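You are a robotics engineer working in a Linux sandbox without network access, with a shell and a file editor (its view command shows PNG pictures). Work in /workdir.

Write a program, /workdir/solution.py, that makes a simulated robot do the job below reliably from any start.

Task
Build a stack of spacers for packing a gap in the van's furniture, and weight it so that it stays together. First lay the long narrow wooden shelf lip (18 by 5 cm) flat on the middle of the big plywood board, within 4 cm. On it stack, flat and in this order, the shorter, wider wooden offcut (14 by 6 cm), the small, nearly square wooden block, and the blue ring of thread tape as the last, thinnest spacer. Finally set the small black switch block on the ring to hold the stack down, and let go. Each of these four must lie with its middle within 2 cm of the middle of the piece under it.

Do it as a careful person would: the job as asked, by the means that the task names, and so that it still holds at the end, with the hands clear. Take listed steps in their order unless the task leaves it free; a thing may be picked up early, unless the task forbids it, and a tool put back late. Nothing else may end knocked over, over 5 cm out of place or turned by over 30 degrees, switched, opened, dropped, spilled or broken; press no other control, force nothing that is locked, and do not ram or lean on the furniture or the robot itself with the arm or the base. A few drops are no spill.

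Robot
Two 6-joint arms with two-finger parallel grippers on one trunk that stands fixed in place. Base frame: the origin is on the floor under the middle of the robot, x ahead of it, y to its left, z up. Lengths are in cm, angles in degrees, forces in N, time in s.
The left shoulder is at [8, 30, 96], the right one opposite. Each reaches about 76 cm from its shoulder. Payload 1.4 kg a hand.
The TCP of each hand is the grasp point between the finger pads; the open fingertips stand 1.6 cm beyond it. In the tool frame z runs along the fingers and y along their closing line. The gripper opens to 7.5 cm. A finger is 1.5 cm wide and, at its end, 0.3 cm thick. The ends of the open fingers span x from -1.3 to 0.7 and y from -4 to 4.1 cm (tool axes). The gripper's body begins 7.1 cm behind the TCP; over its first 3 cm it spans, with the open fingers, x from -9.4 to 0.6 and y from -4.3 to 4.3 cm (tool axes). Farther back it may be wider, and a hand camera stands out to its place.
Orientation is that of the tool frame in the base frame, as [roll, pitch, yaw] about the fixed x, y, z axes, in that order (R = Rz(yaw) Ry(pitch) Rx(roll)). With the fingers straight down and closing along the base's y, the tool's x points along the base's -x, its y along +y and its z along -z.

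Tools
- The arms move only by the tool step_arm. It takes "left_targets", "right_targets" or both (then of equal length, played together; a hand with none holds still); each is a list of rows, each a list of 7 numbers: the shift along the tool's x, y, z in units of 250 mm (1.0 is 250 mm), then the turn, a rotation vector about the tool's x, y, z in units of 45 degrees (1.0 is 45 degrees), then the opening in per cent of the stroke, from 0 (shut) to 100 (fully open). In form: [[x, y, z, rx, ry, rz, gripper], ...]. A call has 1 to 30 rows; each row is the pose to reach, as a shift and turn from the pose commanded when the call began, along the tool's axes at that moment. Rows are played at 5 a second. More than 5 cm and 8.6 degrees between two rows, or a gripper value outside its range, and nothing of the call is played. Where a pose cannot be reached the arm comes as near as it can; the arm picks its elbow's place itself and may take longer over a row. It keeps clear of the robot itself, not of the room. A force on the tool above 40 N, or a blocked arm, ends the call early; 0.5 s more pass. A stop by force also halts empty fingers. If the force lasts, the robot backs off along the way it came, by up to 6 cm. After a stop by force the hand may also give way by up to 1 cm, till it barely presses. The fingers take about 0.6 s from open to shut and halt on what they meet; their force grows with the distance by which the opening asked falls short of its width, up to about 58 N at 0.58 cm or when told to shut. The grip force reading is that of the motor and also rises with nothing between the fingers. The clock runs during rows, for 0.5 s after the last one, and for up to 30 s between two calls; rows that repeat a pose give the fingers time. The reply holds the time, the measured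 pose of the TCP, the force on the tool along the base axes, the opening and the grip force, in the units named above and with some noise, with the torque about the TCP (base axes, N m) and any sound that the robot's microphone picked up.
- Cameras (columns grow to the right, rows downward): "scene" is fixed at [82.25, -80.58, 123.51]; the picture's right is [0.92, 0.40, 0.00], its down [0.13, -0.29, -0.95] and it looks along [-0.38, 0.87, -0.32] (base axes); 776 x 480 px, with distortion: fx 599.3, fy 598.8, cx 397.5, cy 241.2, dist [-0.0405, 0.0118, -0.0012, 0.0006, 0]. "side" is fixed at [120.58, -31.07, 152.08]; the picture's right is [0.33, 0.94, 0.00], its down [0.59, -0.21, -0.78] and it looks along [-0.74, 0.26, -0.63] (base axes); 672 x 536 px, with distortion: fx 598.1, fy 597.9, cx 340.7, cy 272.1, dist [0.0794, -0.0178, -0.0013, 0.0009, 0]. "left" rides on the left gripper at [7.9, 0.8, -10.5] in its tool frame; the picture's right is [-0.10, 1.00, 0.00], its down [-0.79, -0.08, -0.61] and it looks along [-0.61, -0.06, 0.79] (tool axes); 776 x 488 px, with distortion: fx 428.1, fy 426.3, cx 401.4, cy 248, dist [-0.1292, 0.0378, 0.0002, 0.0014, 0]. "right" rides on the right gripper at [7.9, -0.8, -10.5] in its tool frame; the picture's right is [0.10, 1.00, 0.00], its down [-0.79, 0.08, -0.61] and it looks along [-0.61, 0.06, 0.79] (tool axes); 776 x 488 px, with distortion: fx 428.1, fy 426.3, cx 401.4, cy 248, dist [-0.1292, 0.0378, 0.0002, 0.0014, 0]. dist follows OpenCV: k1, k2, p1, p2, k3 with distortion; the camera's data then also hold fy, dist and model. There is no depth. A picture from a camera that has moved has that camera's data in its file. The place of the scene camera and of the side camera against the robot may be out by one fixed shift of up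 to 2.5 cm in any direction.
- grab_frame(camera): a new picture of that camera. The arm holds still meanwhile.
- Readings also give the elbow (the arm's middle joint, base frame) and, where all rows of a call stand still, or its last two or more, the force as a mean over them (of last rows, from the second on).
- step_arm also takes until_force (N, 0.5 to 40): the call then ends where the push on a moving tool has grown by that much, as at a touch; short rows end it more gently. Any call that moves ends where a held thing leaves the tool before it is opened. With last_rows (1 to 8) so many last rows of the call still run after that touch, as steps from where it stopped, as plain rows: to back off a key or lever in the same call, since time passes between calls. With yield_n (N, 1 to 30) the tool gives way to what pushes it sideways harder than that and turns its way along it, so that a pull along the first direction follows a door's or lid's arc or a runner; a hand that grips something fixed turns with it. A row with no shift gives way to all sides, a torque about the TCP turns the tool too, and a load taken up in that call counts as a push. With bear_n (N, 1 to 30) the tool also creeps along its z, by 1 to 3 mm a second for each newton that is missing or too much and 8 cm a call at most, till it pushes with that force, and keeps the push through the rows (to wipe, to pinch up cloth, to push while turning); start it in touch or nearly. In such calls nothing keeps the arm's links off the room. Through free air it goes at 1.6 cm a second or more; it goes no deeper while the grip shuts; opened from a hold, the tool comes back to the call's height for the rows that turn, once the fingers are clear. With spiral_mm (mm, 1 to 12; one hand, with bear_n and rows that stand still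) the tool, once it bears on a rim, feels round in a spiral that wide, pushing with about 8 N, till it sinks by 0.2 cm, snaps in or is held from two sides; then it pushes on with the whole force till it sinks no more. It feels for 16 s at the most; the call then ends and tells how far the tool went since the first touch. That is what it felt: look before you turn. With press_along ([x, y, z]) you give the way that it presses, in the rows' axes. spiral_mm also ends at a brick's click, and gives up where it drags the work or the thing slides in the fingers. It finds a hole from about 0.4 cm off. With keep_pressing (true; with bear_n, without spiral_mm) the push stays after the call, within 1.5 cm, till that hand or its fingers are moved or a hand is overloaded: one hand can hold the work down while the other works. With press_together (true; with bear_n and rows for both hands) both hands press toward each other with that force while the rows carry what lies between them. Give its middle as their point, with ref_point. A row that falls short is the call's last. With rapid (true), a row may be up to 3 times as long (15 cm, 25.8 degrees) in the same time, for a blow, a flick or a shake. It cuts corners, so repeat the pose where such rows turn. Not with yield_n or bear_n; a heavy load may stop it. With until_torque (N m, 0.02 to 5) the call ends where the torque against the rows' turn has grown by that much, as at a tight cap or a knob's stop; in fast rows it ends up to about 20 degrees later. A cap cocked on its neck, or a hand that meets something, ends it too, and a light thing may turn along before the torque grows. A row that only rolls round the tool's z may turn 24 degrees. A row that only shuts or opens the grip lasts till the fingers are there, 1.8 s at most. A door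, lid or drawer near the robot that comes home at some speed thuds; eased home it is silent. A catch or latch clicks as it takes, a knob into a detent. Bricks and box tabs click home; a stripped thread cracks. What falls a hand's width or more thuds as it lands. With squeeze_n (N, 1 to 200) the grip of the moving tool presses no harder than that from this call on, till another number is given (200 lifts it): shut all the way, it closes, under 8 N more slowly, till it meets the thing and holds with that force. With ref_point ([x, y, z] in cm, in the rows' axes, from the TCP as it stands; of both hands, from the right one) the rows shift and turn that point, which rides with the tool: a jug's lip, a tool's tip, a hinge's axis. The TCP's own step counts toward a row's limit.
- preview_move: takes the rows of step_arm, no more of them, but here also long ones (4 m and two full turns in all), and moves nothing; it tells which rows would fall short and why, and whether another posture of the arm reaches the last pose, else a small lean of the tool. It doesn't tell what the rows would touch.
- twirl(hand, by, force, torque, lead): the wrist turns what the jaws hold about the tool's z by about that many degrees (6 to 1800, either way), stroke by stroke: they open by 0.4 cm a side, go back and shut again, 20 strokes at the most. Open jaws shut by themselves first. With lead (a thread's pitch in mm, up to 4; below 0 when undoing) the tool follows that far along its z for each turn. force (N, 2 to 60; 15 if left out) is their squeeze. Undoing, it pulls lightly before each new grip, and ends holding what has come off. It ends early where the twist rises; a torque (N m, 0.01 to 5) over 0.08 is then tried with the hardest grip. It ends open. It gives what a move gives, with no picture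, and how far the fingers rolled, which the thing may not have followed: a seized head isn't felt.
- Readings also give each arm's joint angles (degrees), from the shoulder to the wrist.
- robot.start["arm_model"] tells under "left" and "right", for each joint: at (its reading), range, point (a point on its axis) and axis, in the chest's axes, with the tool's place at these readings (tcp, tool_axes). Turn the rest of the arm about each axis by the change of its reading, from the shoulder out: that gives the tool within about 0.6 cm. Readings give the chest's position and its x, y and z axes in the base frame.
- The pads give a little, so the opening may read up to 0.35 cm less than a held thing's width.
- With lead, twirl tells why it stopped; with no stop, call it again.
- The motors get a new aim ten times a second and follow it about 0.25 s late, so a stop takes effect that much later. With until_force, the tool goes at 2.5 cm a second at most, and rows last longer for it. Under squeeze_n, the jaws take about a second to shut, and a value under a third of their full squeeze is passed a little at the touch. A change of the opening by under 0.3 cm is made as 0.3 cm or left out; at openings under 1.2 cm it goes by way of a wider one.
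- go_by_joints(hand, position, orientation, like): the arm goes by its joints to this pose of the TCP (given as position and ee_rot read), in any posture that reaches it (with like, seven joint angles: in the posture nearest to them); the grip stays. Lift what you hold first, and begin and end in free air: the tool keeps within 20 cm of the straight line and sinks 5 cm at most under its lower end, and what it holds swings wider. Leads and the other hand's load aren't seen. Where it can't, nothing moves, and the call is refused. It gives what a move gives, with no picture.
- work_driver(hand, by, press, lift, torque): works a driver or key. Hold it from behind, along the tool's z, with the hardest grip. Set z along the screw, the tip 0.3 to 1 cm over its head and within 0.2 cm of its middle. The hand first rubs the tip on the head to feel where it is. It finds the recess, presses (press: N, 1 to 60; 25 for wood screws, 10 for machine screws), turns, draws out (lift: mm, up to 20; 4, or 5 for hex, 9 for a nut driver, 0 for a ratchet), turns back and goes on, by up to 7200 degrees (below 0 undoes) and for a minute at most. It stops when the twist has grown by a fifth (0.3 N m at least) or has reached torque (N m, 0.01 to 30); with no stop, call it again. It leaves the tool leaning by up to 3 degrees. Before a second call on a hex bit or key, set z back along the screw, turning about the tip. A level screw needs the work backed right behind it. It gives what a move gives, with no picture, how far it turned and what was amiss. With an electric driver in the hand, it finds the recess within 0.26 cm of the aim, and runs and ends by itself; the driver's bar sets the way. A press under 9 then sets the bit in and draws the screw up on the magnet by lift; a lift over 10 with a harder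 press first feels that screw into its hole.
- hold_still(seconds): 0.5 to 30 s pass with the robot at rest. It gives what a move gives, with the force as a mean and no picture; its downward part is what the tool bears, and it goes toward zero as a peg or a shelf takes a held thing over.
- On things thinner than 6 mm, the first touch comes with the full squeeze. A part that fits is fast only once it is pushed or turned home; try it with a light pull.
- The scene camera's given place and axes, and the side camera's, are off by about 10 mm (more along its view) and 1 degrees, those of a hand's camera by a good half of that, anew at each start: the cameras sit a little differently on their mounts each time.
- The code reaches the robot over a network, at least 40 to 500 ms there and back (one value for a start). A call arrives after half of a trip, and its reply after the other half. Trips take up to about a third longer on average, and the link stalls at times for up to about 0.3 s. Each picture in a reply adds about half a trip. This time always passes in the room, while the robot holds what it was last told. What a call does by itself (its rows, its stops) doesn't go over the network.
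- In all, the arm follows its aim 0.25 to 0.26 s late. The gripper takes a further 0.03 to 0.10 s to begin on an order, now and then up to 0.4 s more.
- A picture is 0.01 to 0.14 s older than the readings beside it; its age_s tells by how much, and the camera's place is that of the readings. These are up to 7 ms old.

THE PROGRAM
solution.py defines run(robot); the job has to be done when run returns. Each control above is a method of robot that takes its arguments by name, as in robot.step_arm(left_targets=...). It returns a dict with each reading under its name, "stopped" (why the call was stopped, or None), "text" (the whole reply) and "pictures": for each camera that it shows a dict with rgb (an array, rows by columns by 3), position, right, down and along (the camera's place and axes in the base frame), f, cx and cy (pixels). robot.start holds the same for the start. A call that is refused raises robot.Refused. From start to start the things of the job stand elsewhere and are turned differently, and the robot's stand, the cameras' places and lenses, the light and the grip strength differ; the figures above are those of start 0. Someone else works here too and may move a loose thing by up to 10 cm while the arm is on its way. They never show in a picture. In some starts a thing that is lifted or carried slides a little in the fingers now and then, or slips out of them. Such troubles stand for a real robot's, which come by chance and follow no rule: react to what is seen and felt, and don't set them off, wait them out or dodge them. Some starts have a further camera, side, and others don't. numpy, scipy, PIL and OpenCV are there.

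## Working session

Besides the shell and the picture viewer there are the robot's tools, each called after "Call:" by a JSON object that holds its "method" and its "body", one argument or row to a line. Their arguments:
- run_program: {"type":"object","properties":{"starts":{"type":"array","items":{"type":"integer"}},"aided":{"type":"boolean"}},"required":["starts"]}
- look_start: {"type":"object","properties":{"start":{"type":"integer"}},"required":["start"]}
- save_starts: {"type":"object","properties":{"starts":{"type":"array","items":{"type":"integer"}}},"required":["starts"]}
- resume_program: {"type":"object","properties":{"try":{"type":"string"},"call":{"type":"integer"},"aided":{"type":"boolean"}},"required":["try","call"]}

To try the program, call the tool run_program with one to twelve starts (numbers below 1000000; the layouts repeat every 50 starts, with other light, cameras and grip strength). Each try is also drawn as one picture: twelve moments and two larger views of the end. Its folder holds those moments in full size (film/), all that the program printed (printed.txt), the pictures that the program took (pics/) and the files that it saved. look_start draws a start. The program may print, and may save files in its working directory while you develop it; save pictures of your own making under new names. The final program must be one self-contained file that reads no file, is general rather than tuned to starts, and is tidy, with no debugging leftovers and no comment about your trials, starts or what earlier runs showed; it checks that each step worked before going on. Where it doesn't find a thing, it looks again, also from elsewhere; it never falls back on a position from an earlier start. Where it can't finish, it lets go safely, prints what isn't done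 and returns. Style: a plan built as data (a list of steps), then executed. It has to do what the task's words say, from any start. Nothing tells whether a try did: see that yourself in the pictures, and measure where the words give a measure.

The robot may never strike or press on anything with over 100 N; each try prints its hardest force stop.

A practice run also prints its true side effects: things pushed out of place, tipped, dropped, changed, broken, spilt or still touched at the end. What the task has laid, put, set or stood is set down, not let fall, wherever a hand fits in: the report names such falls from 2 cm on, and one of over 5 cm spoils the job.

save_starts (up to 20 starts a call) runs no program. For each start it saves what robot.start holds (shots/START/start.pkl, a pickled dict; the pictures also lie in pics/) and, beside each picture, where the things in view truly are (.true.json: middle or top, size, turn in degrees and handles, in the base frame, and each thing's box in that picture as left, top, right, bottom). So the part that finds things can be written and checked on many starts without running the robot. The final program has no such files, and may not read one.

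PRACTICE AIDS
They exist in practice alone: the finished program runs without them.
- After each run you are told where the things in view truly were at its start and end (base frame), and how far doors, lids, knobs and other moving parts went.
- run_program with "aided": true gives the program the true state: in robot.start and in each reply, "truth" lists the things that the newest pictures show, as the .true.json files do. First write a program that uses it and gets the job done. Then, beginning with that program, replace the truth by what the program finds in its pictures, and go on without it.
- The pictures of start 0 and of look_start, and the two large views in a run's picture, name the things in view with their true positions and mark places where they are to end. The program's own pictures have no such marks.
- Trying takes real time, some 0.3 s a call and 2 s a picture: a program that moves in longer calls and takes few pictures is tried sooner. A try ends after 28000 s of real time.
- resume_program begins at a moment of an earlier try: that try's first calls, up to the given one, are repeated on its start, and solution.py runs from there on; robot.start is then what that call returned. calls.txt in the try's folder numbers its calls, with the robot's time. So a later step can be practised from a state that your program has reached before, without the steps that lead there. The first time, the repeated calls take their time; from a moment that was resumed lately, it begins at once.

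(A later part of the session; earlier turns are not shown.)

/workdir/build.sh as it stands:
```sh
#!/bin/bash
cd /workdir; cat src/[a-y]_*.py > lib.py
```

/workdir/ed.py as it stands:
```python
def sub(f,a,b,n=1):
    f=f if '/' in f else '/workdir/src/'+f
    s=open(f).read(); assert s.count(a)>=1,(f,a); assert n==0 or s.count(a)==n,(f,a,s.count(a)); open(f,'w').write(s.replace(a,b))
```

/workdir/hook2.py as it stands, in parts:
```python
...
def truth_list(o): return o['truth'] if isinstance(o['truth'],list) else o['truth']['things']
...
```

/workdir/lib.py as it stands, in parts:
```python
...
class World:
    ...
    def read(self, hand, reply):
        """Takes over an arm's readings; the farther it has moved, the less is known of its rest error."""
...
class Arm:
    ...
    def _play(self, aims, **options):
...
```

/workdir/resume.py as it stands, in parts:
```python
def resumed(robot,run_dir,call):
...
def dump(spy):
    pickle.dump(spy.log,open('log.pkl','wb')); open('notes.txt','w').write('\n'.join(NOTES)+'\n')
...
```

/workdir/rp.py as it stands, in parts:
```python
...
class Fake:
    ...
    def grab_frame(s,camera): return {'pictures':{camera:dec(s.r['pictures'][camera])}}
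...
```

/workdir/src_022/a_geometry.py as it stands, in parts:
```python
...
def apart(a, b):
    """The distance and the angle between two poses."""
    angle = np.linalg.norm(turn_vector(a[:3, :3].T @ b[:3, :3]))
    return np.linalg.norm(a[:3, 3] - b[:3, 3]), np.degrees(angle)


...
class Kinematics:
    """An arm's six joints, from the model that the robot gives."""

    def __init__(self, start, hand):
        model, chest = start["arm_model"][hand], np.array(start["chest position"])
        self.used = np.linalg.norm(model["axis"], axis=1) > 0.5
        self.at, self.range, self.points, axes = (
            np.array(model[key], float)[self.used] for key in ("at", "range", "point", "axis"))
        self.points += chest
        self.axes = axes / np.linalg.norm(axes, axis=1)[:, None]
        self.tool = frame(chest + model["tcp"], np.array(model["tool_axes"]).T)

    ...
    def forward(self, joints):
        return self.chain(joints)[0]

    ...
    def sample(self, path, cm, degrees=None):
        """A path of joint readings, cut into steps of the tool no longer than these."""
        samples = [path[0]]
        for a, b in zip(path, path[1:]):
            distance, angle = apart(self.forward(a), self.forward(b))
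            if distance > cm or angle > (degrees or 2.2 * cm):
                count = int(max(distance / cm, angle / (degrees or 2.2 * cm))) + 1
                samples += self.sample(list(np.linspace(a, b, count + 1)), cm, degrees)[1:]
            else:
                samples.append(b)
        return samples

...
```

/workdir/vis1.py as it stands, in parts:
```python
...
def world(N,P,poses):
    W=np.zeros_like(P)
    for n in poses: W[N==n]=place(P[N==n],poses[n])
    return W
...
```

```bash
cd /workdir && cat src/d_world.py
```

```text
# ---------------------------------------------------------------- what is where

def spread(cm, degrees):
    return np.r_[np.broadcast_to(cm, 3), np.radians(np.broadcast_to(degrees, 3))]


# An arm's errors: joint offsets, the shoulder's mount, the camera's seat, and a rest that varies with posture.
OFFSETS, MOUNT, SEAT, REST = slice(0, 6), slice(6, 12), slice(12, 18), slice(18, 24)
ARM_SPREAD = np.r_[0.25, 0.3, 0.2, 3.0, 1.5, 2.7, spread([0.2, 0.3, 0.12], [0.2, 0.3, 0.3]),
                   spread([0.45, 0.45, 0.7], [0.3, 0.25, 0.7]), spread(0.1, 0.15)]
USUAL_OFFSETS = np.array([0, 0.3, 0.05, 0, 0, 0])
USUAL_MOUNT = spread([0, 0, -0.2], [0, -1.0, 0])
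SAG = np.array([0, 0.12, 0.08, 0.41, 0, 0])
UPRIGHT = np.array([0.0, 26, 93, 61, 90, 0])    # in this posture the wrist's offsets leave the TCP in place

# How little may be known of a thing's pose.
ANYWHERE = spread([6, 6, 0.02], [0.1, 0.1, 20])
LAID = spread([0.25, 0.25, 0.02], [0.1, 0.1, 2])
NUDGED = spread([0.8, 0.8, 0], [0, 0, 7])
TIPPED = spread([0.4, 0.4, 0.35], [8, 8, 4])
ROCKED = spread([0.15, 0.15, 0.05], [3, 3, 0])
GRIPPED = spread([0.2, 0.12, 0.2], [1.2, 1.5, 1.2])
CREPT = spread([0.04, 0.01, 0.04], [0.1, 0.4, 0.1])
SAGGED = spread([0.06, 0.02, 0.6], [0.3, 1, 0.3])
PIVOTED = spread([0.06, 0.02, 0.1], [0.3, 6, 0.3])
SLID = spread([0.2, 0.03, 0.7], [0.5, 9, 0.5])
DEBUG = False

# The search for edges: per round the blur, the next round's jitter in pixels, and how many guesses it keeps.
SEARCH_ROUNDS = ((0, 4, 200), (0, 3, 150), (0, 2, 100), (1, 1.5, 60), (1, 1, 40), (2, 0.7, 20), (2, 0.4, 8), (2, 0, 1))


@dataclass
class Strokes:
    """Short pieces of the edges that a picture should show, in their owners' axes."""
    owner: np.ndarray
    a: np.ndarray
    b: np.ndarray
    inward: np.ndarray
    tone: np.ndarray
    exactness: np.ndarray

    def only(self, kept):
        return Strokes(*(column[kept] for column in vars(self).values()))


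class World:
    """A Kalman filter over the errors of both arms and the poses of the things."""

    def __init__(self, start):
        self.kinematics = {hand: Kinematics(start, hand) for hand in HANDS}
        sizes = {**{hand: len(ARM_SPREAD) for hand in HANDS}, **{name: 6 for name in SHAPES}}
        ends = np.cumsum(list(sizes.values()))
        self.index = {key: np.arange(end - size, end) for (key, size), end in zip(sizes.items(), ends)}
        self.state, self.cov = np.zeros(ends[-1]), np.eye(ends[-1])
        self.anchor, self.holder, self.bench_edge = {}, {}, MAP_X[0]
        self.joints, self.loads, self.opening, self.given_seat, self.levers = {}, {}, {}, {}, {}
        self.random = np.random.default_rng(0)
        for hand in HANDS:
            self._reset(self.index[hand], ARM_SPREAD)
            self.read(hand, start)
            pose, points, axes = self.kinematics[hand].chain(UPRIGHT)
            self.levers[hand] = np.radians(np.cross(axes, pose[:3, 3] - points))[3:]
            self.given_seat[hand] = inverse(self.kinematics[hand].tool) @ Picture(start["pictures"][hand]).given

    def _reset(self, index, sigma):
        self.state[index], self.cov[index], self.cov[:, index] = 0, 0, 0
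        self.cov[index, index] = np.square(sigma)

    def read(self, hand, reply):
        """Takes over an arm's readings; the farther it has moved, the less is known of its rest error."""
        kinematics = self.kinematics[hand]
        coarse = np.array(reply[hand + "_joint angles"])[kinematics.used]
        fine = kinematics.solve(read_pose(reply, hand), coarse, margin=-5)
        joints = coarse if fine is None or abs(fine - coarse).max() > 1 else fine
        if hand in self.joints:
            moved = max(np.linalg.norm(joints - self.joints[hand]) - 0.06, 0)
            keep, rest = np.exp(-max(moved / 20, np.sqrt(moved / 40))), self.index[hand][REST]
            self.state[rest] *= keep
            self.cov[rest] *= keep
            self.cov[:, rest] *= keep
            self.cov[rest, rest] += (1 - keep ** 2) * ARM_SPREAD[REST] ** 2
        self.joints[hand], self.loads[hand] = joints, kinematics.loads(joints)
        self.opening[hand] = reply[hand + "_opening"]

    def tool(self, hand, state=None, joints=None):
        """Where the tool really is, now or at other joint readings."""
        errors = (self.state if state is None else state)[self.index[hand]]
        loads = self.loads[hand] if joints is None else self.kinematics[hand].loads(joints)
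        joints = self.joints[hand] if joints is None else joints
        pose = self.kinematics[hand].forward(joints + USUAL_OFFSETS + errors[OFFSETS] + SAG * loads)
        shoulder = self.kinematics[hand].points[1]
        pose[:3, 3] -= shoulder + errors[OFFSETS][3:] @ self.levers[hand]
        pose = nudge(USUAL_MOUNT + errors[MOUNT]) @ pose @ nudge(errors[REST])
        pose[:3, 3] += shoulder
        return pose

    def joints_for(self, hand, goal, seed, margin=1.0):
        """The joint readings at which the tool really is at the goal, or None."""
        kinematics, joints = self.kinematics[hand], seed
        for _ in range(3):
            error = inverse(self.tool(hand, joints=joints)) @ kinematics.forward(joints)
            joints = kinematics.solve(goal @ error, joints, margin)
            if joints is None:
                break
        return joints

    def seat(self, hand, state=None):
        """The camera's pose in the tool's axes."""
        return self.given_seat[hand] @ nudge((self.state if state is None else state)[self.index[hand][SEAT]])

    def camera(self, hand):
        return self.tool(hand) @ self.seat(hand)

    def bulk(self, hand, joints=None):
        """Balls round an arm and its hand, each as x, y, z and radius."""
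        tool = self.tool(hand, joints=joints)
        _, shoulder, elbow, wrist, *_ = self.kinematics[hand].chain(self.joints[hand] if joints is None else joints)[1]
        balls = np.vstack([[0, 0, -2, 4.5], HAND_BULK]) * [1, SIDE[hand], 1, 1]
        links = dotted([shoulder, elbow, wrist], 5)
        return np.vstack([np.c_[apply(tool, balls[:, :3]), balls[:, 3]], np.c_[links, np.full(len(links), 4.8)]])

    def bench(self):
        return Prism(rectangle(100, 240) + [self.bench_edge + 50, 0], 0, BENCH_Z, "wood")

    def local(self, name, state=None):
        """A thing's pose in the base frame, or in the axes of the tool that holds it."""
        return self.anchor[name] @ nudge((self.state if state is None else state)[self.index[name]])

    def pose(self, name):
        return self.tool(self.holder[name]) @ self.local(name) if self.holder[name] else self.local(name)

    def put(self, name, pose, sigma, holder=None):
        self.anchor[name] = inverse(self.tool(holder)) @ pose if holder else pose
        self.holder[name] = holder
        self._reset(self.index[name], np.full(6, 1e-5))
        self.loosen(name, sigma)

    def loosen(self, name, sigma):
        """Lets a thing have moved by about sigma: in its own axes, or if it is held, in upright axes at the pads."""
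        way = np.eye(6)
        if self.holder[name]:
            up = self.tool(self.holder[name])[2]
            pads = inverse(self.local(name)) @ nudge([0, 0, 0.8, 0, np.arctan2(up[0], up[2]), 0])
            way[:3, :3] = way[3:, 3:] = pads[:3, :3]
            way[:3, 3:] = np.cross(pads[:3, 3], pads[:3, :3].T).T
        way[5] *= SHAPES[name].period > 0
        self.cov[np.ix_(self.index[name], self.index[name])] += way @ np.diag(sigma ** 2) @ way.T

    def held_by(self, hand):
        return next((name for name, holder in self.holder.items() if holder == hand), None)

    def middle(self, name):
        """The middle of a thing's top, where the next piece is to lie."""
        return apply(self.pose(name), [*centroid(SHAPES[name].body.outline), SHAPES[name].top])

    def uppermost(self, name):
        """The thing on top of the pile that this thing bears; itself if it bears none."""
        for other in self.anchor:
            if other != name and not self.holder[other]:
                x, y, z = apply(inverse(self.pose(name)), self.pose(other)[:3, 3])
                above = self.pose(other)[2, 3] > self.pose(name)[2, 3] + 0.5
                if above and z > 1 and SHAPES[name].body.distance(np.array([x, y, 0.5])) < 0.5:
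                    return self.uppermost(other)
        return name

    def forget(self, name):
        self.anchor.pop(name, None)
        self.holder.pop(name, None)

    def save(self):
        return self.state.copy(), self.cov.copy(), dict(self.anchor), dict(self.holder)

    def restore(self, saved):
        self.state, self.cov, self.anchor, self.holder = (part.copy() for part in saved)

    def _in_camera(self, hand, state):
        """The frame of each thing, and of the fingers, in the camera's axes."""
        frames = {"fingers": inverse(self.seat(hand, state))}
        frames[hand], frames[None] = frames["fingers"], frames["fingers"] @ inverse(self.tool(hand, state))
        for name, holder in self.holder.items():
            if holder not in frames:
                frames[holder] = frames[None] @ self.tool(holder, state)
            frames[name] = frames[holder] @ self.local(name, state)
        return frames

    def _placed(self, hand, strokes, points, state):
        """Points of the strokes, in the camera's axes."""
        frames, placed = self._in_camera(hand, state), np.empty_like(points)
        for owner in set(strokes.owner):
            placed[..., strokes.owner == owner, :] = apply(frames[owner], points[..., strokes.owner == owner, :])
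        return placed

    def _pixels(self, picture, hand, strokes, points, state):
        return picture.project(self._placed(hand, strokes, points, state))

    def _in_the_open(self, frames, points, names, rim=-0.02):
        """Which of these points, given in the camera's axes, none of the named things hides."""
        kept = np.ones(len(points), bool)
        for name in names:
            back = inverse(frames[name])
            for part in SHAPES[name].parts:
                kept &= ~part.hides(apply(back, points), back[:3, 3], rim)
        return kept

    def _strokes(self, picture, hand, names):
        frames, rows = self._in_camera(hand, self.state), []
        for name in names:
            if name == "fingers":
                edges = [(*finger_points(line[i:i + 2], self.opening[hand], side), np.array([0, way * side, 0]), "black")
                         for line, way in ((FINGER_BACK, 1), (FINGER_FRONT, -1)) for i in (0, 1) for side in (1, -1)]
            else:
                edges = [edge for part in SHAPES[name].parts for edge in part.edges(inverse(frames[name])[:3, 3])]
            on_bench = name in SHAPES and self.pose(name)[2, 3] < BENCH_Z + 1
            for a, b, inward, tone in edges:
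                tone = "any" if tone == "wood" and not on_bench else tone
                length = np.linalg.norm(b - a) * picture.focal[0] / max(apply(frames[name], (a + b) / 2)[2], 8)
                cuts = np.linspace(a, b, max(1, round(length / 20)) + 1)
                rows += [(name, p, q, inward / np.linalg.norm(inward), TONES[tone], 0.1 if tone == "glossy" else 0.045)
                         for p, q in zip(cuts, cuts[1:])]
        if not rows:
            return Strokes(*[np.zeros(0)] * 6)
        strokes = Strokes(*(np.array(column) for column in zip(*rows)))
        middles = self._placed(hand, strokes, (strokes.a + strokes.b) / 2, self.state)
        kept = (middles[:, 2] > 3) & picture.inside(picture.project(middles), -60)
        kept &= self._in_the_open(frames, middles, self.anchor, np.where(strokes.owner == "fingers", 0.3, -0.02)[:, None])
        back = inverse(frames[None])
        kept &= ~self.bench().hides(apply(back, middles) + 0.2 * UP, back[:3, 3] - 0.2 * UP, 0)
        return strokes.only(kept)

    def _slopes(self, picture, hand, strokes):
        """The strokes' middles in pixels, and how they move with each part of the state."""
        middles, owners = (strokes.a + strokes.b) / 2, set(strokes.owner) - {"fingers"}
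        pixels = self._pixels(picture, hand, strokes, middles, self.state)
        slopes = np.zeros((*pixels.shape, len(self.state)))
        for key in {hand} | owners | {self.holder[name] or hand for name in owners}:
            for i in self.index[key]:
                state = self.state.copy()
                state[i] += 1e-4
                slopes[..., i] = (self._pixels(picture, hand, strokes, middles, state) - pixels) / 1e-4
        return pixels, slopes

    def _search(self, picture, hand, strokes, within):
        """Moves the state to where the edges fit best, within its spread and about so many pixels."""
        pixels, slopes = self._slopes(picture, hand, strokes)
        values, vectors = np.linalg.eigh(self.cov)
        root = vectors * np.sqrt(values.clip(0))
        _, sizes, ways = np.linalg.svd((slopes @ root).reshape(-1, len(root)), full_matrices=False)
        sizes /= np.sqrt(len(pixels))
        if sizes[0] < 0.6:
            return
        shrink = (within / np.hypot(sizes, within))[sizes > 0.5]
        ways, sizes = root @ ways[sizes > 0.5].T * shrink, sizes[sizes > 0.5] * shrink
        moves = (slopes @ ways).reshape(-1, len(sizes)).T.astype(np.float32) / 2
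        a, b = self._pixels(picture, hand, strokes, np.array([strokes.a, strokes.b]), self.state)
        weights = np.minimum(np.linalg.norm(b - a, axis=1) / 20, 1.3).astype(np.float32)
        direction = np.rint(np.arctan2((b - a)[:, 0], (a - b)[:, 1]) / np.pi * Picture.DIRECTIONS).astype(int)
        blind = np.ones(picture.maps.shape[2:], bool)
        blind[2:-2, 2:-2] = False if "fingers" in strokes.owner else picture.hidden[::2, ::2][2:-2, 2:-2] > 0
        maps = np.where(blind, np.float32(0.08), picture.maps)
        guesses = 1.3 * self.random.standard_normal((int(np.clip(6 * np.prod(1 + sizes / 3), 500, 20000)), len(sizes)))
        guesses[0] = 0
        for level, jitter, kept in SEARCH_ROUNDS:
            spots = (guesses.astype(np.float32) @ moves).reshape(len(guesses), -1, 2) + (pixels / 2 + 0.25).astype(np.float32)
            x, y = (spots[..., i].clip(0, blind.shape[1 - i] - 1).astype(np.int32) for i in (0, 1))
            score = maps[level][direction % Picture.DIRECTIONS, y, x] @ weights - 0.12 * (guesses ** 2).sum(axis=1)
            best = guesses[np.argsort(-score)[:kept]]
            guesses = np.tile(best, (2000 // kept, 1))
            guesses[len(best):] += self.random.standard_normal(guesses[len(best):].shape) * np.minimum(jitter / sizes, 0.5)
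        if DEBUG: print('      search', set(strokes.owner), sizes.round(1), best[0].round(1), round(float(score.max()),1), len(pixels))
        self.state += ways @ best[0]

    def _measure(self, picture, hand, strokes, reach):
        """Each stroke's normal, the offset of its edge, that edge's clearness, and the stroke's worth.

        Offsets count in pixels, or close to the camera in the strokes' own exactness.
        """
        middles = (strokes.a + strokes.b) / 2
        points = np.array([strokes.a, strokes.b, middles, middles + 0.05 * strokes.inward])
        points = self._placed(hand, strokes, points, self.state)
        a, b, middle, inner = picture.project(points)
        unit = np.maximum(strokes.exactness * picture.focal[0] / np.maximum(points[2, :, 2], 6), 1)[:, None]
        length = np.linalg.norm(b - a, axis=1)
        normals = (b - a)[:, ::-1] * [-1, 1] / np.maximum(length, 1e-6)[:, None]
        normals *= np.where(((inner - middle) * normals).sum(axis=1) < 0, -1, 1)[:, None]
        offsets, clear = picture.match(a, b, normals * unit, strokes.tone, reach)
        seen = np.where(strokes.owner == "fingers", picture.inside(middle), picture.in_sight(a) & picture.in_sight(b))
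        return normals / unit, offsets, clear, seen * np.minimum(length / 20, 1)

    def _refine(self, picture, hand, strokes, prior, trust):
        """An iterated filter update, from the present state on."""
        for count, reach in enumerate((5, 4, 3, 2.5, 2, 2)):
            if count % 2 == 0:
                slopes = self._slopes(picture, hand, strokes)[1]
            normals, offsets, clear, worth = self._measure(picture, hand, strokes, reach)
            rows = np.einsum("ij,ijk->ik", normals, slopes)
            wanted, left = offsets + rows @ (self.state - prior), offsets
            for _ in range(3):
                weights = trust * worth * clear / (1 + (left / (0.3 * reach)) ** 2) ** 2
                information = rows.T @ (rows * weights[:, None])
                gain = self.cov @ np.linalg.inv(np.eye(len(prior)) + information @ self.cov)
                self.state = prior + gain @ rows.T @ (weights * wanted)
                left = wanted - rows @ (self.state - prior)
        self.cov = (gain + gain.T) / 2

    def fits(self, picture, hand, names):
        """How well the picture bears out each of these things."""
        strokes = self._strokes(picture, hand, names)
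        if not len(strokes.owner):
            return {name: Fit(0, 0, 0) for name in names}
        _, offsets, clear, worth = self._measure(picture, hand, strokes, 2.5)
        met = worth * np.minimum(clear / 0.6, 1) * np.clip(2 - abs(offsets), 0, 1)
        a, b = self._pixels(picture, hand, strokes, np.array([strokes.a, strokes.b]), self.state)
        whole = np.minimum(np.linalg.norm(b - a, axis=1) / 20, 1)
        if "switch" in names:
            frames = self._in_camera(hand, self.state)
            inside = apply(frames["switch"], SWITCH_INSIDE)
            dark = picture.darkness(inside[self._in_the_open(frames, inside, set(self.anchor) - {"switch"})])
            met[strokes.owner == "switch"] *= min(dark / 0.8, 1) ** 2
        return {name: Fit(*(float(part[strokes.owner == name].sum()) for part in (whole, worth, met))) for name in names}

    def observe(self, picture, hand, names, within=1e6, trust=1.0):
        """Fits these things, or the fingers, to a picture. Gives the fit of each."""
        prior, strokes = self.state.copy(), self._strokes(picture, hand, names)
        if len(strokes.owner) > 3:
            self._search(picture, hand, strokes, within)
            strokes = self._strokes(picture, hand, names)
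        if len(strokes.owner) > 3:
            self._refine(picture, hand, strokes, prior, trust)
        else:
            self.state = prior
        return self.fits(picture, hand, names)


@dataclass
class Fit:
    """How many strokes of a thing face the camera, how many the picture should show, and how many it does."""
    whole: float
    due: float
    met: float

    @property
    def share(self):
        return self.met / max(self.due, 1e-6)

    def convinces(self, name):
        wooden = SHAPES[name].body.tone == "wood"
        return self.due > max(0.65 * self.whole, 4) and self.share > (0.9 if wooden else 0.65)
```

```bash
cd /workdir && cat j14.py; cat hook2.py; ls runs | tail -12; OMP_NUM_THREADS=1 python3 j14.py 023_start20 left 44 82 lip 2>&1 | cut -c1-190
```

```text
import pickle,numpy as np,sys
import rp
from lib import *
np.set_printoptions(precision=1,suppress=True,linewidth=200)
run,h,a,b,name=sys.argv[1],sys.argv[2],int(sys.argv[3]),int(sys.argv[4]),sys.argv[5]
L=pickle.load(open(f'/workdir/runs/{run}/log.pkl','rb'))
for i in range(a,b+1):
    r=L[i]; T={t['name']:t for t in r.get('truth',[])}; t=next((v for k,v in T.items() if name in k),None)
    s=f"true {t['centre']} t{t['tilt']}" if t else ''
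    if r['call']=='grab_frame': print(i,'pic',r['args']['camera'],np.array(r['pictures'][r['args']['camera']]['position']),s); continue
    aim=pickle.loads(L[i+1]['before'])['arms'][h]['aim']; j=np.array(r[h+'_joint angles'])[[0,1,3,4,5,6]]
    print(i,f"{r['time']:.1f}s",len(r['args'].get(h+'_targets',[])),np.array(r[h+'_position']),'F',np.array(r[h+'_ft_force']),'j',j,'aim-j',aim-j,s)


# ---- development only
import pickle, traceback, os
np.set_printoptions(precision=2, suppress=True, linewidth=220)
NAMES={'plywood offcut':'board','shelf lip':'lip','bamboo offcut':'offcut','mounting block':'block','thread tape':'ring','switch block':'switch'}
def truth_list(o): return o['truth'] if isinstance(o['truth'],list) else o['truth']['things']
def slim(r):
    o={k:v for k,v in r.items() if k!='pictures'}
    o['pictures']={c:dict(p) for c,p in r.get('pictures',{}).items()}
    for p in o['pictures'].values(): p['png']=cv2.imencode('.png',np.asarray(p.pop('rgb'))[:,:,::-1])[1].tobytes()
    return o
CAP=520; NOTES=[]; SPY=[]; WORKER=[]
def snap(k):
    w=k.world
    return pickle.dumps(dict(saved=w.save(),joints=w.joints,loads=w.loads,opening=w.opening,edge=w.bench_edge,seated=k.eyes.seated,doubted=k.eyes.doubted,width=k.width,given_seat=w.given_seat,
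        arms={h:{a:getattr(x,a) for a in ('command','aim','lag','way','grip')} for h,x in k.arms.items()}))
class Spy:
    def __init__(s,robot): s._r=robot; s.start=robot.start; s.Refused=robot.Refused; s.log=[dict(slim(robot.start),call='start')]; s.truth={}; s.time=0
    def __getattr__(s,k):
        def f(**kw):
            if len(s.log)>CAP: raise RuntimeError('call cap')
            before=snap(WORKER[0]) if WORKER else None
            r=getattr(s._r,k)(**kw); s.log.append(dict(slim(r),call=k,args=kw,before=before)); s.time=r.get('time',s.time)
            if k=='grab_frame' and r.get('truth'): s.truth.update({NAMES[t['name']]:t for t in truth_list(r) if t['name'] in NAMES})
            if r.get('stopped'): say('STOPPED',r['stopped'])
            return r
        return f
def say(*a): NOTES.append(f'{len(SPY[0].log)-1} {SPY[0].time:.0f}s '+' '.join(map(str,a)))
def draw(w,pic,hand,text=''):
    im=np.ascontiguousarray(pic.rgb[:,:,::-1].astype(np.uint8))
    st=w._strokes(pic,hand,[n for n in w.anchor]+['fingers'])
    if len(st.owner):
        a,b=w._pixels(pic,hand,st,np.array([st.a,st.b]),w.state); n,off,cl,wo=w._measure(pic,hand,st,2.5)
        for p,q,o,c,k in zip(a,b,off,cl,wo):
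            if k>0: cv2.line(im,tuple((((p*.75+q*.25)+.5)*16-8).astype(int).tolist()),tuple((((p*.25+q*.75)+.5)*16-8).astype(int).tolist()),(0,255,0) if abs(o)<1.5 and c>.3 else (0,0,255),1,cv2.LINE_AA,4)
    cv2.putText(im,text,(5,20),0,.7,(0,255,255),2)
    return im
REFITS=[]
def note(kind,k,*a):
    w=k.world; T=SPY[0].truth
    if kind=='refit':
        tag={id(None):'=',id(SLID):'S',id(SAGGED):'G',id(PIVOTED):'P',id(NUDGED):'N',id(TIPPED):'T'}.get(id(a[1]),'?')
        REFITS.append((a[0][:3] if a[1] is None else '')+f'{tag}{a[2].met:.0f}/{a[2].due:.0f}')
    elif kind=='look':
        hand,pic=a; lost=sorted(k.doubted); f=w.fits(pic,hand,list(w.anchor))
        say('look',hand[0],'*' if hand not in k.seated else '',' '.join(f'{n[:3]}{x.share:.2f}/{x.due:.0f}' for n,x in f.items() if x.due>3),'|',' '.join(REFITS),'DOUBT '+str(lost) if lost else ''); REFITS.clear()
        if 'ring' in w.anchor and 'block' in w.anchor and w.pose('ring')[2,3]>96 and not w.holder['ring'] and all(n in T for n in ('ring','block')):
            rel=lambda n:(np.array(T[n]['centre'])-T['block']['centre'])[:2]; mid=lambda n:(apply(w.pose(n),SHAPES[n].body.high/2*UP)-w.middle('block'))[:2]
            say('    ring est',mid('ring'),f"{lean_of(w.pose('ring')):.0f} true",rel('ring'),T['ring']['tilt'],*(['switch est',mid('switch'),'true',rel('switch'),T['switch']['tilt']] if 'switch' in T and 'switch' in w.anchor and T['switch']['centre'][2]>100 else []))
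        os.makedirs('looks',exist_ok=True); cv2.imwrite(f'looks/{len(SPY[0].log)-1:03d}.jpg',draw(w,pic,hand,str(len(SPY[0].log)-1)),[1,85])
    elif kind=='error':
        s=''
        if a[1] and a[0] in T: s=f" true {np.array(T[a[0]]['centre'][:2])} {T[a[0]]['foot_top_z'][0]} tilt {T[a[0]]['tilt']}"
        say('  seen' if a[1] else '  felt',a[0],a[2],f'lean {lean_of(w.pose(a[0])):.1f}',s)
    elif kind=='grip':
        t=w.pose(a[0])@a[1].tool; say('GRIP',a[0],a[1].hand,f'at {w.pose(a[0])[:3,3]} yaw {yaw_of(w.pose(a[0])):.0f} hd {bearing(t[:,2]):.0f} tilt {180-lean_of(t):.0f} short {np.linalg.norm(a[1].tool[:2,3]):.1f} edge {w.bench_edge:.1f}')
    elif kind=='lineup': say('  lineup',a[1],a[2][:3,3],f'{apart(a[2],np.eye(4))[1]:.1f}')
    elif kind=='gripped': say('gripped',a[0],f'{k.width[a[1]]:.2f} of {a[2]:.2f}')
    else: say(kind.upper(),*[x for x in a if isinstance(x,str)])
_run=run; _init=Worker.__init__; _print=print
def _new_init(s,r): _init(s,r); WORKER[:]=[s]
Worker.__init__=_new_init
def print(*a): say('PRINT',*a); _print(f'[{len(SPY[0].log)-1}]',*a)
def run(robot):
    spy=Spy(robot); SPY[:]=[spy]
    try: _run(spy)
    except Exception: say(traceback.format_exc()); _print(traceback.format_exc()[-600:])
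    finally:
        if WORKER:
            w=WORKER[0].world
            for n in w.anchor: say('END',n,w.pose(n)[:3,3],f'lean {lean_of(w.pose(n)):.1f}')
        pickle.dump(spy.log,open('log.pkl','wb')); open('notes.txt','w').write('\n'.join(NOTES)+'\n')
022_start23
022_start24
022_start25
022_start26
023_start19
023_start20
023_start21
023_start26
023_start27
023_start28
023_start29
023_start30
44 113.1s 2 [55.8 33.7 93.9] F [ 0.5 -1.   1.5] j [-12.3  32.2  78.3  42.2  53.3 -57.3] aim-j [-0.1  0.6  0.4 -0.2 -0.2 -0.1] true [60.2, 27.2, 90.9] t0
45 pic left [48.3 44.4 95.9] true [60.2, 27.2, 90.9] t0
46 116.9s 3 [55.9 33.7 93.7] F [-4.8 -0.8  0.4] j [-12.3  32.4  78.4  42.1  53.2 -57.3] aim-j [-0.1  0.4  0.3 -0.1 -0.1 -0.1] true [60.2, 27.2, 91.0] t0
47 118.3s 3 [55.9 33.7 93.7] F [-3.7 -1.1  0.9] j [-12.3  32.4  78.4  42.1  53.2 -57.3] aim-j [-0.1  0.4  0.3 -0.1 -0.1 -0.1] true [60.2, 27.2, 91.0] t0
48 119.7s 3 [55.3 33.8 94.8] F [-1.4 -0.5 -3.4] j [-12.5  32.2  75.8  46.4  53.1 -57.4] aim-j [-0.3 -1.  -0.7 -0.4 -0.3 -0.6] true [59.6, 27.2, 91.8] t2
49 122.3s 9 [53.5 36.5 97.4] F [ 1.2  0.3 -3.1] j [-16.1  30.9  70.8  56.5  52.9 -61.8] aim-j [-0.1 -1.3 -0.8 -0.2 -1.  -0.2] true [57.7, 29.7, 94.4] t3
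50 pic left [ 46.  47. 100.] true [57.7, 29.7, 94.4] t3
51 124.7s 3 [53.3 36.6 99.5] F [-3.9 -3.3 -3.3] j [-16.   31.8  64.4  62.8  53.6 -61.8] aim-j [-0.2  0.3 -0.7 -0.3 -0.5 -0.2] true [57.5, 29.8, 96.6] t4
52 130.8s 26 [ 59.3   3.2 100.5] F [ 0.8  0.7 -1.9] j [ 22.6  51.5  33.4  52.5  69.6 -22.4] aim-j [ 0.2 -0.4  0.4 -1.2 -0.3  0.2] true [62.7, -0.8, 95.9] t1
53 132.0s 2 [58.8  3.3 96.4] F [15.5 -6.2  1.3] j [ 22.6  50.2  43.8  46.4  69.3 -22.6] aim-j [ 0.2 -3.4  1.6 -3.  -0.5 -0.2] true [63.8, -1.3, 94.7] t0
54 pic left [51.6 14.2 98.7] true [64.0, -1.4, 95.4] t1
55 135.2s 3 [58.9  3.3 97.5] F [11.5 -3.8  1.7] j [ 22.6  48.8  44.7  45.3  69.3 -22.6] aim-j [ 0.2 -2.   0.7 -1.9 -0.5 -0.2] true [63.1, -1.1, 93.1] t2
56 137.4s 7 [ 57.    5.8 100.2] F [ 7.1 -2.2  1. ] j [ 21.   42.9  47.9  50.1  68.6 -24.2] aim-j [-0.2 -1.3 -0.3 -0.5 -0.7 -0.2] true [61.1, 1.0, 95.9] t4
57 144.4s 0 [ 57.    5.8 100.2] F [ 8.  -2.9  0.9] j [ 20.9  42.9  47.9  50.1  68.6 -24.2] aim-j [-0.1 -1.3 -0.3 -0.5 -0.7 -0.2] true [61.1, 1.0, 95.9] t4
58 145.6s 0 [ 57.    5.8 100.2] F [ 7.  -3.1  0.9] j [ 20.9  42.9  47.9  50.1  68.6 -24.2] aim-j [-0.1 -1.3 -0.3 -0.5 -0.7 -0.2] true [61.1, 1.0, 95.9] t4
59 pic right [ 34.6 -10.9 136.4] true [61.1, 1.0, 95.9] t4
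60 153.6s 0 [ 57.    5.8 100.2] F [ 5.9 -2.4  0.9] j [ 20.9  42.8  48.   50.1  68.6 -24.2] aim-j [-0.1 -1.2 -0.4 -0.5 -0.7 -0.2] true [61.1, 1.1, 95.9] t4
61 154.7s 0 [ 57.    5.8 100.2] F [ 6.7 -2.6  0.7] j [ 20.9  42.8  48.   50.1  68.6 -24.2] aim-j [-0.1 -1.2 -0.4 -0.5 -0.7 -0.2] true [61.1, 1.1, 95.9] t4
62 155.9s 2 [ 56.7   6.  100.5] F [-4.4  2.  -2.8] j [ 20.9  43.3  46.1  52.4  68.7 -24.2] aim-j [-0.1  0.6 -1.6 -0.1 -0.1 -0.2] true [60.8, 1.3, 96.3] t5
63 157.5s 4 [ 59.5   3.1 101.7] F [-12.9   5.5  -5.4] j [ 22.7  51.5  31.3  53.   69.6 -22.6] aim-j [ 0.1  0.5 -0.  -0.1 -0.2  0.2] true [62.0, -0.6, 93.5] t5
64 158.9s 3 [59.3  3.  97.7] F [14.6 -5.6  2.2] j [ 22.7  49.1  44.3  44.3  69.  -22.6] aim-j [ 0.1 -2.2  0.3 -0.8 -0.1  0.3] true [63.3, -1.4, 93.0] t2
65 pic left [51.9 14.  98.7] true [63.2, -1.4, 93.1] t2
66 161.3s 3 [59.8  3.1 98.4] F [-12.4   3.5  -6.1] j [ 22.5  51.   39.3  47.2  69.3 -22.8] aim-j [-0.2  0.6 -2.5  0.2 -0.3 -0.2] true [63.3, -1.3, 93.3] t2
67 162.4s 2 [59.7  3.2 98.4] F [13.6 -4.5  2.5] j [ 22.4  51.   39.1  47.7  69.2 -22.9] aim-j [-0.1 -2.2  0.5 -2.  -0.5 -0.1] true [63.4, -1.3, 93.9] t1
68 pic left [52.4 14.1 99.9] true [63.4, -1.3, 93.9] t1
69 164.8s 3 [ 60.8   2.8 100.8] F [-12.6   5.3  -3.1] j [ 22.4  53.1  31.4  49.7  69.4 -22.9] aim-j [-0.1  1.6 -1.   1.6 -0.1 -0.3] true [63.0, -1.1, 93.0] t2
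70 166.2s 3 [59.6  3.4 98. ] F [15.1 -5.   2.9] j [ 22.4  53.2  35.1  51.3  69.6 -23. ] aim-j [-0.1 -2.1 -0.2 -1.2 -0.3 -0.2] true [63.1, -1.0, 93.9] t1
71 pic left [52.3 14.3 99.8] true [62.8, -0.9, 93.1] t2
72 168.9s 3 [59.5  3.4 97.8] F [13.8 -4.7  2.8] j [ 22.4  53.1  35.6  51.2  69.6 -23. ] aim-j [-0.1 -2.  -0.7 -1.1 -0.3 -0.2] true [62.8, -0.9, 93.1] t2
73 171.6s 9 [ 57.7   5.8 100.8] F [ 7.4 -3.6  0.2] j [ 20.8  47.6  37.7  56.3  68.9 -24.6] aim-j [-0.3 -2.   0.3 -0.8 -0.7 -0.2] true [61.3, 1.1, 96.3] t3
74 172.9s 2 [ 57.8   5.9 101.5] F [-13.5   4.5  -6.5] j [ 20.7  49.2  33.1  59.3  69.2 -24.6] aim-j [-0.2  0.7 -1.  -0.1 -0.3 -0.2] true [60.3, 1.7, 94.5] t7
75 174.5s 4 [ 57.5   2.9 101.7] F [14.6 -6.2  3.3] j [ 25.1  44.1  44.   47.8  78.  -10.7] aim-j [ 0.2 -2.   0.7 -2.8  0.   0.3] true [63.8, -0.8, 100.9] t4
76 176.0s 3 [60.1  1.7 99.2] F [-13.5   6.9  -5.4] j [ 25.2  50.5  39.4  44.1  78.1 -10.6] aim-j [ 0.2  0.4 -1.3 -0.3  0.   0.3] true [65.1, -1.4, 94.8] t1
77 pic left [ 50.9  10.8 100.6] true [65.3, -1.5, 95.2] t2
78 178.4s 3 [58.6  0.8 99.2] F [ 8.1 -4.2  2.2] j [26.8 49.  41.1 45.2 79.3 -9.5] aim-j [ 0.2 -2.1  1.4 -2.3  0.2  0.3] true [63.9, -2.3, 94.8] t1
79 179.6s 2 [58.5  0.8 98.9] F [ 9.1 -4.3  1.8] j [26.8 48.6 42.7 44.4 79.4 -9.5] aim-j [ 0.2 -2.1  0.6 -2.1  0.1  0.3] true [63.8, -2.2, 94.4] t1
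80 pic left [ 49.2  10.1 100.6] true [63.8, -2.2, 94.4] t1
81 182.1s 3 [58.5  1.5 97.7] F [12.2 -6.4  1.6] j [26.1 46.  50.1 39.2 79.  -9.8] aim-j [-0.3 -1.6  0.1 -1.8 -0.5 -0.5] true [63.9, -2.0, 93.4] t1
82 183.2s 2 [58.7  1.8 97.3] F [ 6.8 -4.3  0.5] j [25.8 46.  51.  38.3 79.  -9.9] aim-j [-0.2 -1.6 -0.2 -1.4 -0.5 -0.6] true [64.1, -1.7, 93.1] t1
```

```bash
cd /workdir && cat resume.py | head -50; ls runs/023_start20; sed -n 50,58p runs/023_start20/calls.txt | cut -c1-200; cat os2.py
```

```text
def resumed(robot,run_dir,call):
    L=pickle.load(open(f'/workdir/runs/{run_dir}/log.pkl','rb'))
    st=dict(L[0]); st['pictures']={c:dict(p,rgb=cv2.imdecode(np.frombuffer(p['png'],np.uint8),1)[:,:,::-1].copy()) for c,p in L[0]['pictures'].items()}
    spy=Spy(robot); SPY[:]=[spy]; spy.start=st; spy.log[0]=L[0]
    k=Worker(spy); w=k.world; b=pickle.loads(L[call+(L[call]['call']!='grab_frame' or L[call+1]['call']=='grab_frame')]['before'])
    w.restore(b['saved']); w.joints,w.loads,w.opening,w.bench_edge,w.given_seat=b['joints'],b['loads'],b['opening'],b['edge'],b['given_seat']
    k.eyes.seated,k.eyes.doubted,k.width=b['seated'],b['doubted'],b['width']
    for h,x in b['arms'].items():
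        for a,v in x.items(): setattr(k.arms[h],a,v)
    return spy,k,w
def dump(spy):
    pickle.dump(spy.log,open('log.pkl','wb')); open('notes.txt','w').write('\n'.join(NOTES)+'\n')
def tell(spy,cam,tag,names=('thread tape',)):
    r=spy.grab_frame(camera=cam)
    _print(tag,[(t['centre'],t.get('foot_top_z'),t.get('tilt')) for t in truth_list(r) if t['name'] in names])
def tell2(spy,cam,tag):
    r=spy.grab_frame(camera=cam); T={t['name']:t for t in truth_list(r)}
    a,b,n=T.get('thread tape'),T.get('mounting block'),T.get('first pronged nut'); s=T.get('switch block')
    F=[x for x in spy.log if 'right_ft_force' in x][-1]
    _print(tag,'ring',np.array(a['centre'])-b['centre'] if a and b else None,a and a['tilt'],'block',b and b['centre'],n and n['now'],'F',F['left_ft_force'],F['right_ft_force'],
       ('switch',np.array(s['centre'])-b['centre'],s['tilt']) if s and b and s['centre'][2]>96 else '')
def push(a,by):
    a._play([a.kinematics.solve(shifted(a.command,by),a.aim)]*3)
calls.txt
film
film.png
log.pkl
looks
notes.txt
pics
printed.txt
solution.py
50 122.6 s grab_frame
51 124.7 s step_arm
52 130.8 s step_arm
53 132.0 s step_arm
54 132.2 s grab_frame
55 135.2 s step_arm
56 137.4 s step_arm
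57 144.4 s step_arm
58 145.6 s step_arm
import pickle,numpy as np,sys,glob
import rp
from lib import *
np.set_printoptions(precision=0,suppress=True,linewidth=200)
R={r['tag']:r for r in pickle.load(open('os1.pkl','rb'))}; D=[]
for d in sorted(sum((glob.glob(f'runs/{a}*') for a in sys.argv[1:]),[])):
    L=pickle.load(open(d+'/log.pkl','rb')); K={h:Kinematics(L[0],h) for h in HANDS}
    for i,r in enumerate(L):
        if r['call']!='grab_frame' or L[i-1]['call']!='step_arm': continue
        h=r['args']['camera']; p=r['pictures'][h]; b=pickle.loads(r['before']); tag=d[6:].replace('_start','.')+f':{i-1}'
        c=read_pose(L[i-1],h)@b['given_seat'][h]; m=np.linalg.norm(c[:3,3]-p['position'])
        load=next((n for n,x in b['saved'][3].items() if x==h),None); tm=0
        if load:
            t=[next((t['centre'] for t in x.get('truth',[]) if rp.NAMES.get(t['name'])==load),None) for x in (L[i-1],r)]
            if t[0] and t[1]: tm=np.linalg.norm(np.subtract(*t))
        D.append((m,tm))
        if (m>0.3 or tm>0.18) and tag in R: x=R[tag]; print(tag,h[0],load,f'read {m:.2f} true {tm:.1f}',x['n'],'v',x['v'][:4],'F',x['F'],'j',x['j'][1:5])
print(len(D),np.percentile(D,[50,90,99],axis=0).round(2).tolist())
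```

```bash
cd /workdir && cat > exp11.py <<'E'
def watch(spy,k,tag,n=6):
    out=[]
    for i in range(n):
        r=spy.hold_still(seconds=0.5); k.world.read('left',r)
        t=next((t for t in truth_list(r) if t['name']=='shelf lip'),None)
        out.append(f"{r['left_position'][2]:.1f}/{t['centre'][2] if t else 0}/{r['left_joint angles'][1]}/{r['left_joint angles'][3]}")
    _print(tag,f"{spy.time:.0f}s",' '.join(out))
def slow(a,goal,deg):
    goal=np.array(goal,float); n=int(abs(goal-a.aim).max()/deg)+1
    s=np.linspace(0,1,n+1)[1:]
    a._play([a.aim+(goal-a.aim)*x for x in s])
def run(robot):
    spy,k,w=resumed(robot,'023_start20',51); a=k.arms['left']
    spy.grab_frame(camera='left')
    watch(spy,k,'start',3)
    A=[22.6,48.,33.4,56,69.6,-22.4]; B=[22.6,38.,55,45,69.6,-22.4]
    slow(a,B,2); watch(spy,k,'B slow')
    slow(a,A,0.7); watch(spy,k,'A slow',10)
    slow(a,B,1); watch(spy,k,'B slow')
    slow(a,A,2); watch(spy,k,'A 2',10)
    slow(a,B,2); watch(spy,k,'B 2')
    slow(a,A,4); watch(spy,k,'A 4',10)
    slow(a,B,4); watch(spy,k,'B 4')
    slow(a,A,8); watch(spy,k,'A 8',14)
    slow(a,B,8); watch(spy,k,'B 8',10)
    dump(spy)
E
./build.sh; cat lib.py hook2.py resume.py exp11.py > solution.py
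```

```text
(no output)
```

Call:
{"method": "resume_program", "body": {
  "try": "023_start20",
  "call": 51,
  "aided": true
}}

```text
start 20: the program ran to its end; ended at 257 s after 92 calls; force stops 0; side effects: shelf lip is still touched; picture: runs/024_start20/film.png
truly, at the start (base frame, cm): shelf lip middle [63.8, 29.1, 90.9], turned -76.0 degrees; plywood offcut middle [65.7, -1.8, 90.9], turned 42.0 degrees; bamboo offcut middle [60.0, -28.2, 90.9], turned 180.0 degrees; mounting block middle [53.0, -12.0, 90.9], turned 90.0 degrees; thread tape middle [53.0, 0.0, 90.8], turned 90.0 degrees; switch block middle [53.0, 12.0, 91.5], turned 90.0 degrees; first pronged nut middle [53.0, -12.0, 92.5], slid to 0.0 (shut 0.0, open 0.8); strip fuse middle [77.0, 37.0, 90.6], turned -93.0 degrees; relays drawer middle [68.5, -9.3, 74.8], slid to 0.0 (shut 0.0, open 36.8); wire connector middle [77.0, -12.0, 90.8], turned -60.0 degrees; pliers drawer middle [68.8, -57.8, 76.5], slid to 0.0 (shut 0.0, open 36.8); strip fuse middle [81.0, 37.0, 90.6], turned -93.0 degrees; insulating tape middle [77.0, 9.0, 90.9], turned -90.0 degrees; wire connector middle [80.0, -16.0, 90.8], turned -100.0 degrees; main bench second door middle [51.9, 39.2, 48.4], turned to 0.0 degrees (shut 0.0, open 105.0); test probe middle [81.5, 24.5, 90.5], turned 180.0 degrees
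truly, at the end (base frame, cm): shelf lip middle [59.9, 0.4, 94.7], turned -52.0 degrees; plywood offcut middle [65.7, -1.8, 90.9], turned 42.0 degrees; bamboo offcut middle [60.0, -28.2, 90.9], turned 180.0 degrees; mounting block middle [53.0, -12.0, 90.9], turned 90.0 degrees; thread tape middle [53.0, 0.0, 90.8], turned 90.0 degrees; switch block middle [53.0, 12.0, 91.5], turned 90.0 degrees; first pronged nut middle [53.0, -12.0, 92.5], slid to 0.0 (shut 0.0, open 0.8); insulating tape middle [77.0, 9.0, 90.9], turned -90.0 degrees; test battery middle [79.0, 0.0, 92.7], turned -93.0 degrees; wire connector middle [77.0, -12.0, 90.8], turned -60.0 degrees; relays drawer middle [68.5, -9.3, 74.8], slid to 0.0 (shut 0.0, open 36.8); test probe middle [81.5, 17.5, 90.5], turned -180.0 degrees; test battery middle [86.5, 0.0, 92.7], turned -91.0 degrees; wire connector middle [80.0, -16.0, 90.8], turned -100.0 degrees; test probe middle [81.5, 24.5, 90.5], turned 180.0 degrees; strip fuse middle [77.0, 37.0, 90.6], turned -93.0 degrees
truly, parts that move: first pronged nut slides from 0 (shut) to 8 (open) mm: 0 at the start, 0 to 0 on the way, 0 at the end; relays drawer slides from 0 (shut) to 368 (open) mm: 0 at the start, 0 to 0 on the way, 0 at the end; pliers drawer slides from 0 (shut) to 368 (open) mm: 0 at the start, 0 to 0 on the way, 0 at the end; main bench second door turns from 0 (shut) to 105 (open) degrees: 0 at the start, 0 to 0 on the way, 0 at the end
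start 129s 99.5/96.6/31.8/64.4 99.5/96.6/31.8/64.4 99.5/96.6/31.8/64.3
B slow 141s 100.8/96.8/37.6/55.9 100.8/96.8/37.6/55.8 100.8/96.8/37.6/55.8 100.8/96.8/37.7/55.8 100.8/96.8/37.7/55.8 100.8/96.8/37.7/55.8
A slow 162s 102.8/98.2/47.8/34.1 102.8/98.2/47.8/34.1 102.8/98.2/47.8/34.1 102.8/98.2/47.8/34.0 102.8/98.2/47.8/34.0 102.8/98.2/47.8/34.0 102.8/98.2/47.8/34.0 102.8/98.2/47.9/33.9 102.8/98.2/47.9/33.9 102.8/98.2/47.9/33.9
B slow 174s 99.5/95.2/39.6/54.9 99.5/95.2/39.6/54.9 99.5/95.2/39.6/54.9 99.5/95.2/39.6/54.9 99.5/95.2/39.6/54.9 99.5/95.2/39.5/54.9
A 2 190s 102.7/98.1/47.5/34.9 102.7/98.1/47.5/34.8 102.7/98.1/47.5/34.8 102.7/98.1/47.5/34.8 102.7/98.1/47.5/34.8 102.7/98.1/47.5/34.8 102.7/98.1/47.5/34.7 102.7/98.1/47.5/34.7 102.7/98.1/47.5/34.7 102.7/98.1/47.5/34.7
B 2 200s 99.6/95.2/39.4/55.2 99.6/95.2/39.4/55.3 99.6/95.2/39.4/55.3 99.6/95.3/39.4/55.3 99.6/95.3/39.3/55.3 99.6/95.3/39.3/55.3
A 4 214s 103.1/98.6/47.3/34.4 103.1/98.6/47.3/34.4 103.1/98.6/47.3/34.3 103.1/98.6/47.3/34.3 103.1/98.6/47.4/34.3 103.1/98.5/47.4/34.3 103.1/98.5/47.4/34.2 103.1/98.5/47.4/34.2 103.1/98.5/47.4/34.2 103.1/98.5/47.4/34.2
B 4 224s 99.8/95.5/39.1/55.1 99.8/95.5/39.1/55.2 99.8/95.5/39.1/55.2 99.8/95.5/39.1/55.2 99.8/95.5/39.1/55.2 99.8/95.5/39.1/55.2
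A 8 242s 102.9/96.0/47.7/33.8 103.2/98.6/47.7/33.3 103.2/98.6/47.7/33.2 103.2/98.6/47.8/33.2 103.2/98.6/47.8/33.2 103.2/98.6/47.8/33.2 103.2/98.6/47.8/33.2 103.2/98.6/47.8/33.1 103.2/98.5/47.8/33.1 103.2/98.5/47.8/33.1 103.2/98.5/47.8/33.1 103.2/98.5/47.9/33.1 103.2/98.5/47.9/33.1 103.2/98.5/47.9/33.0
B 8 256s 99.3/96.5/40.1/54.5 99.0/94.6/40.1/54.9 99.0/94.6/40.1/54.9 99.0/94.6/40.1/54.9 99.0/94.6/40.1/55.0 99.0/94.6/40.0/55.0 99.1/94.6/40.0/55.0 99.1/94.6/40.0/55.0 99.1/94.6/40.0/55.0 99.1/94.6/40.0/55.0
```

```bash
cd /workdir && python3 - <<'E'
from ed import sub
sub('src/a_geometry.py','''    """An arm's six joints, from the model that the robot gives."""
''','''    """An arm's six joints, from the model that the robot gives."""
    LEVERS = np.radians([50, 58, 42, 22, 18, 8])     # about how far a degree of each joint swings the tool
''')
sub('src/a_geometry.py','''        """A path of joint readings, cut into steps of the tool no longer than these."""
        samples = [path[0]]
        for a, b in zip(path, path[1:]):
            distance, angle = apart(self.forward(a), self.forward(b))
''','''        """A path of joint readings, cut into steps that move the tool no more than these, even by one joint alone."""
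        samples = [path[0]]
        for a, b in zip(path, path[1:]):
            distance, angle = apart(self.forward(a), self.forward(b))
            distance = max(distance, *(abs(b - a) * self.LEVERS))
''')
E
cat nt.py; python3 nt.py 023_start26 225 300 | cut -c1-200
```

```text
import sys,re
run,a,b=sys.argv[1],int(sys.argv[2]),int(sys.argv[3]); skip=sys.argv[4] if len(sys.argv)>4 else 'felt'
last=None
for l in open(f'runs/{run}/notes.txt'):
    p=l.split()
    if not p or not p[0].isdigit() or not a<=int(p[0])<=b or re.search(skip,l): continue
    t=' '.join(p[2:]).replace('[ ','[')
    if t.startswith('look'): t='look '+p[3]+' '+t.split('|')[1].strip()
    if t.startswith('ring est'):
        key=re.findall(r'true [^a-z]*',t)
        if key==last: continue
        last=key
    print(p[0],t[:140])
225 look l swi=20/20
225 ring est [0.08 0.92] 17 true [0.1 0.9] 18
225 lineup 3.2 [-0.04 0.07 0.01] 0.3
228 look l swi=24/26
228 lineup 0 [-0.45 -0.21 -0.04] 0.8
231 look l swi=23/24
231 lineup 0 [-0.15 -0.07 -0.19] 0.3
233 gripped switch 5.44 of 5.48
236 look l swi=20/20
239 look l swi=20/20
239 seen switch [0.16 0.02 2.31] lean 0.9 true [53. 12.1] 92.3 tilt 1
242 look l swi=19/19
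242 seen switch [-0.09 -0.14 0.55] lean 0.3 true [52.7 11.8] 90.5 tilt 1
244 look l swi=19/19
244 seen switch [-0.11 -0.09 0.05] lean 0.2 true [52.7 11.9] 90.0 tilt 1
244 RELEASE switch left
248 look l swi=19/20
248 GRIP switch left at [52.7 11.91 90. ] yaw 69 hd -21 tilt 34 short 0.2 edge 46.1
251 look l swi=19/19
251 lineup 7.5 [0. 0.18 -0.1 ] 0.5
254 look l swi=23/23
254 lineup 3.2 [-0.2 -0.05 -0.05] 0.2
257 look l swi=24/24
257 lineup 0 [0.47 -0.11 0.15] 0.8
260 look l swi=24/24
260 lineup 0 [-0.25 0.01 -0.07] 0.5
262 gripped switch 5.44 of 5.48
265 look l swi=19/19
268 look l swi=19/19
268 seen switch [0.23 0.29 2.13] lean 0.5 true [53.1 8.2] 92.1 tilt 1
271 look l swi=19/19
271 seen switch [-0.08 -0.05 0.5 ] lean 0.2 true [52.8 7.9] 90.4 tilt 2
273 look l swi=19/19
273 seen switch [-0.09 -0.04 0.07] lean 0.8 true [52.7 7.9] 90.0 tilt 1
273 RELEASE switch left
277 look l swi=22/22
277 GRIP switch right at [52.72 7.98 90. ] yaw 64 hd 64 tilt 43 short 0.4 edge 46.1
283 look r swi=8/14 N9/14 DOUBT ['switch']
283 PRINT Trouble: the switch block is no longer where it was
289 look l swi=7/7
289 GRIP switch left at [52.72 7.98 90. ] yaw 64 hd -26 tilt 52 short 0.7 edge 45.9
292 look l swi=17/17
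292 lineup 7.5 [0.07 -0.1 0.18] 0.5
295 look l swi=20/20
295 lineup 3.2 [-0.01 -0.06 0.16] 0.3
298 look l off=7/14 N9/13 swi=23/23
298 lineup 0 [-0.07 0.01 -0.05] 0.1
300 gripped switch 5.44 of 5.48
```

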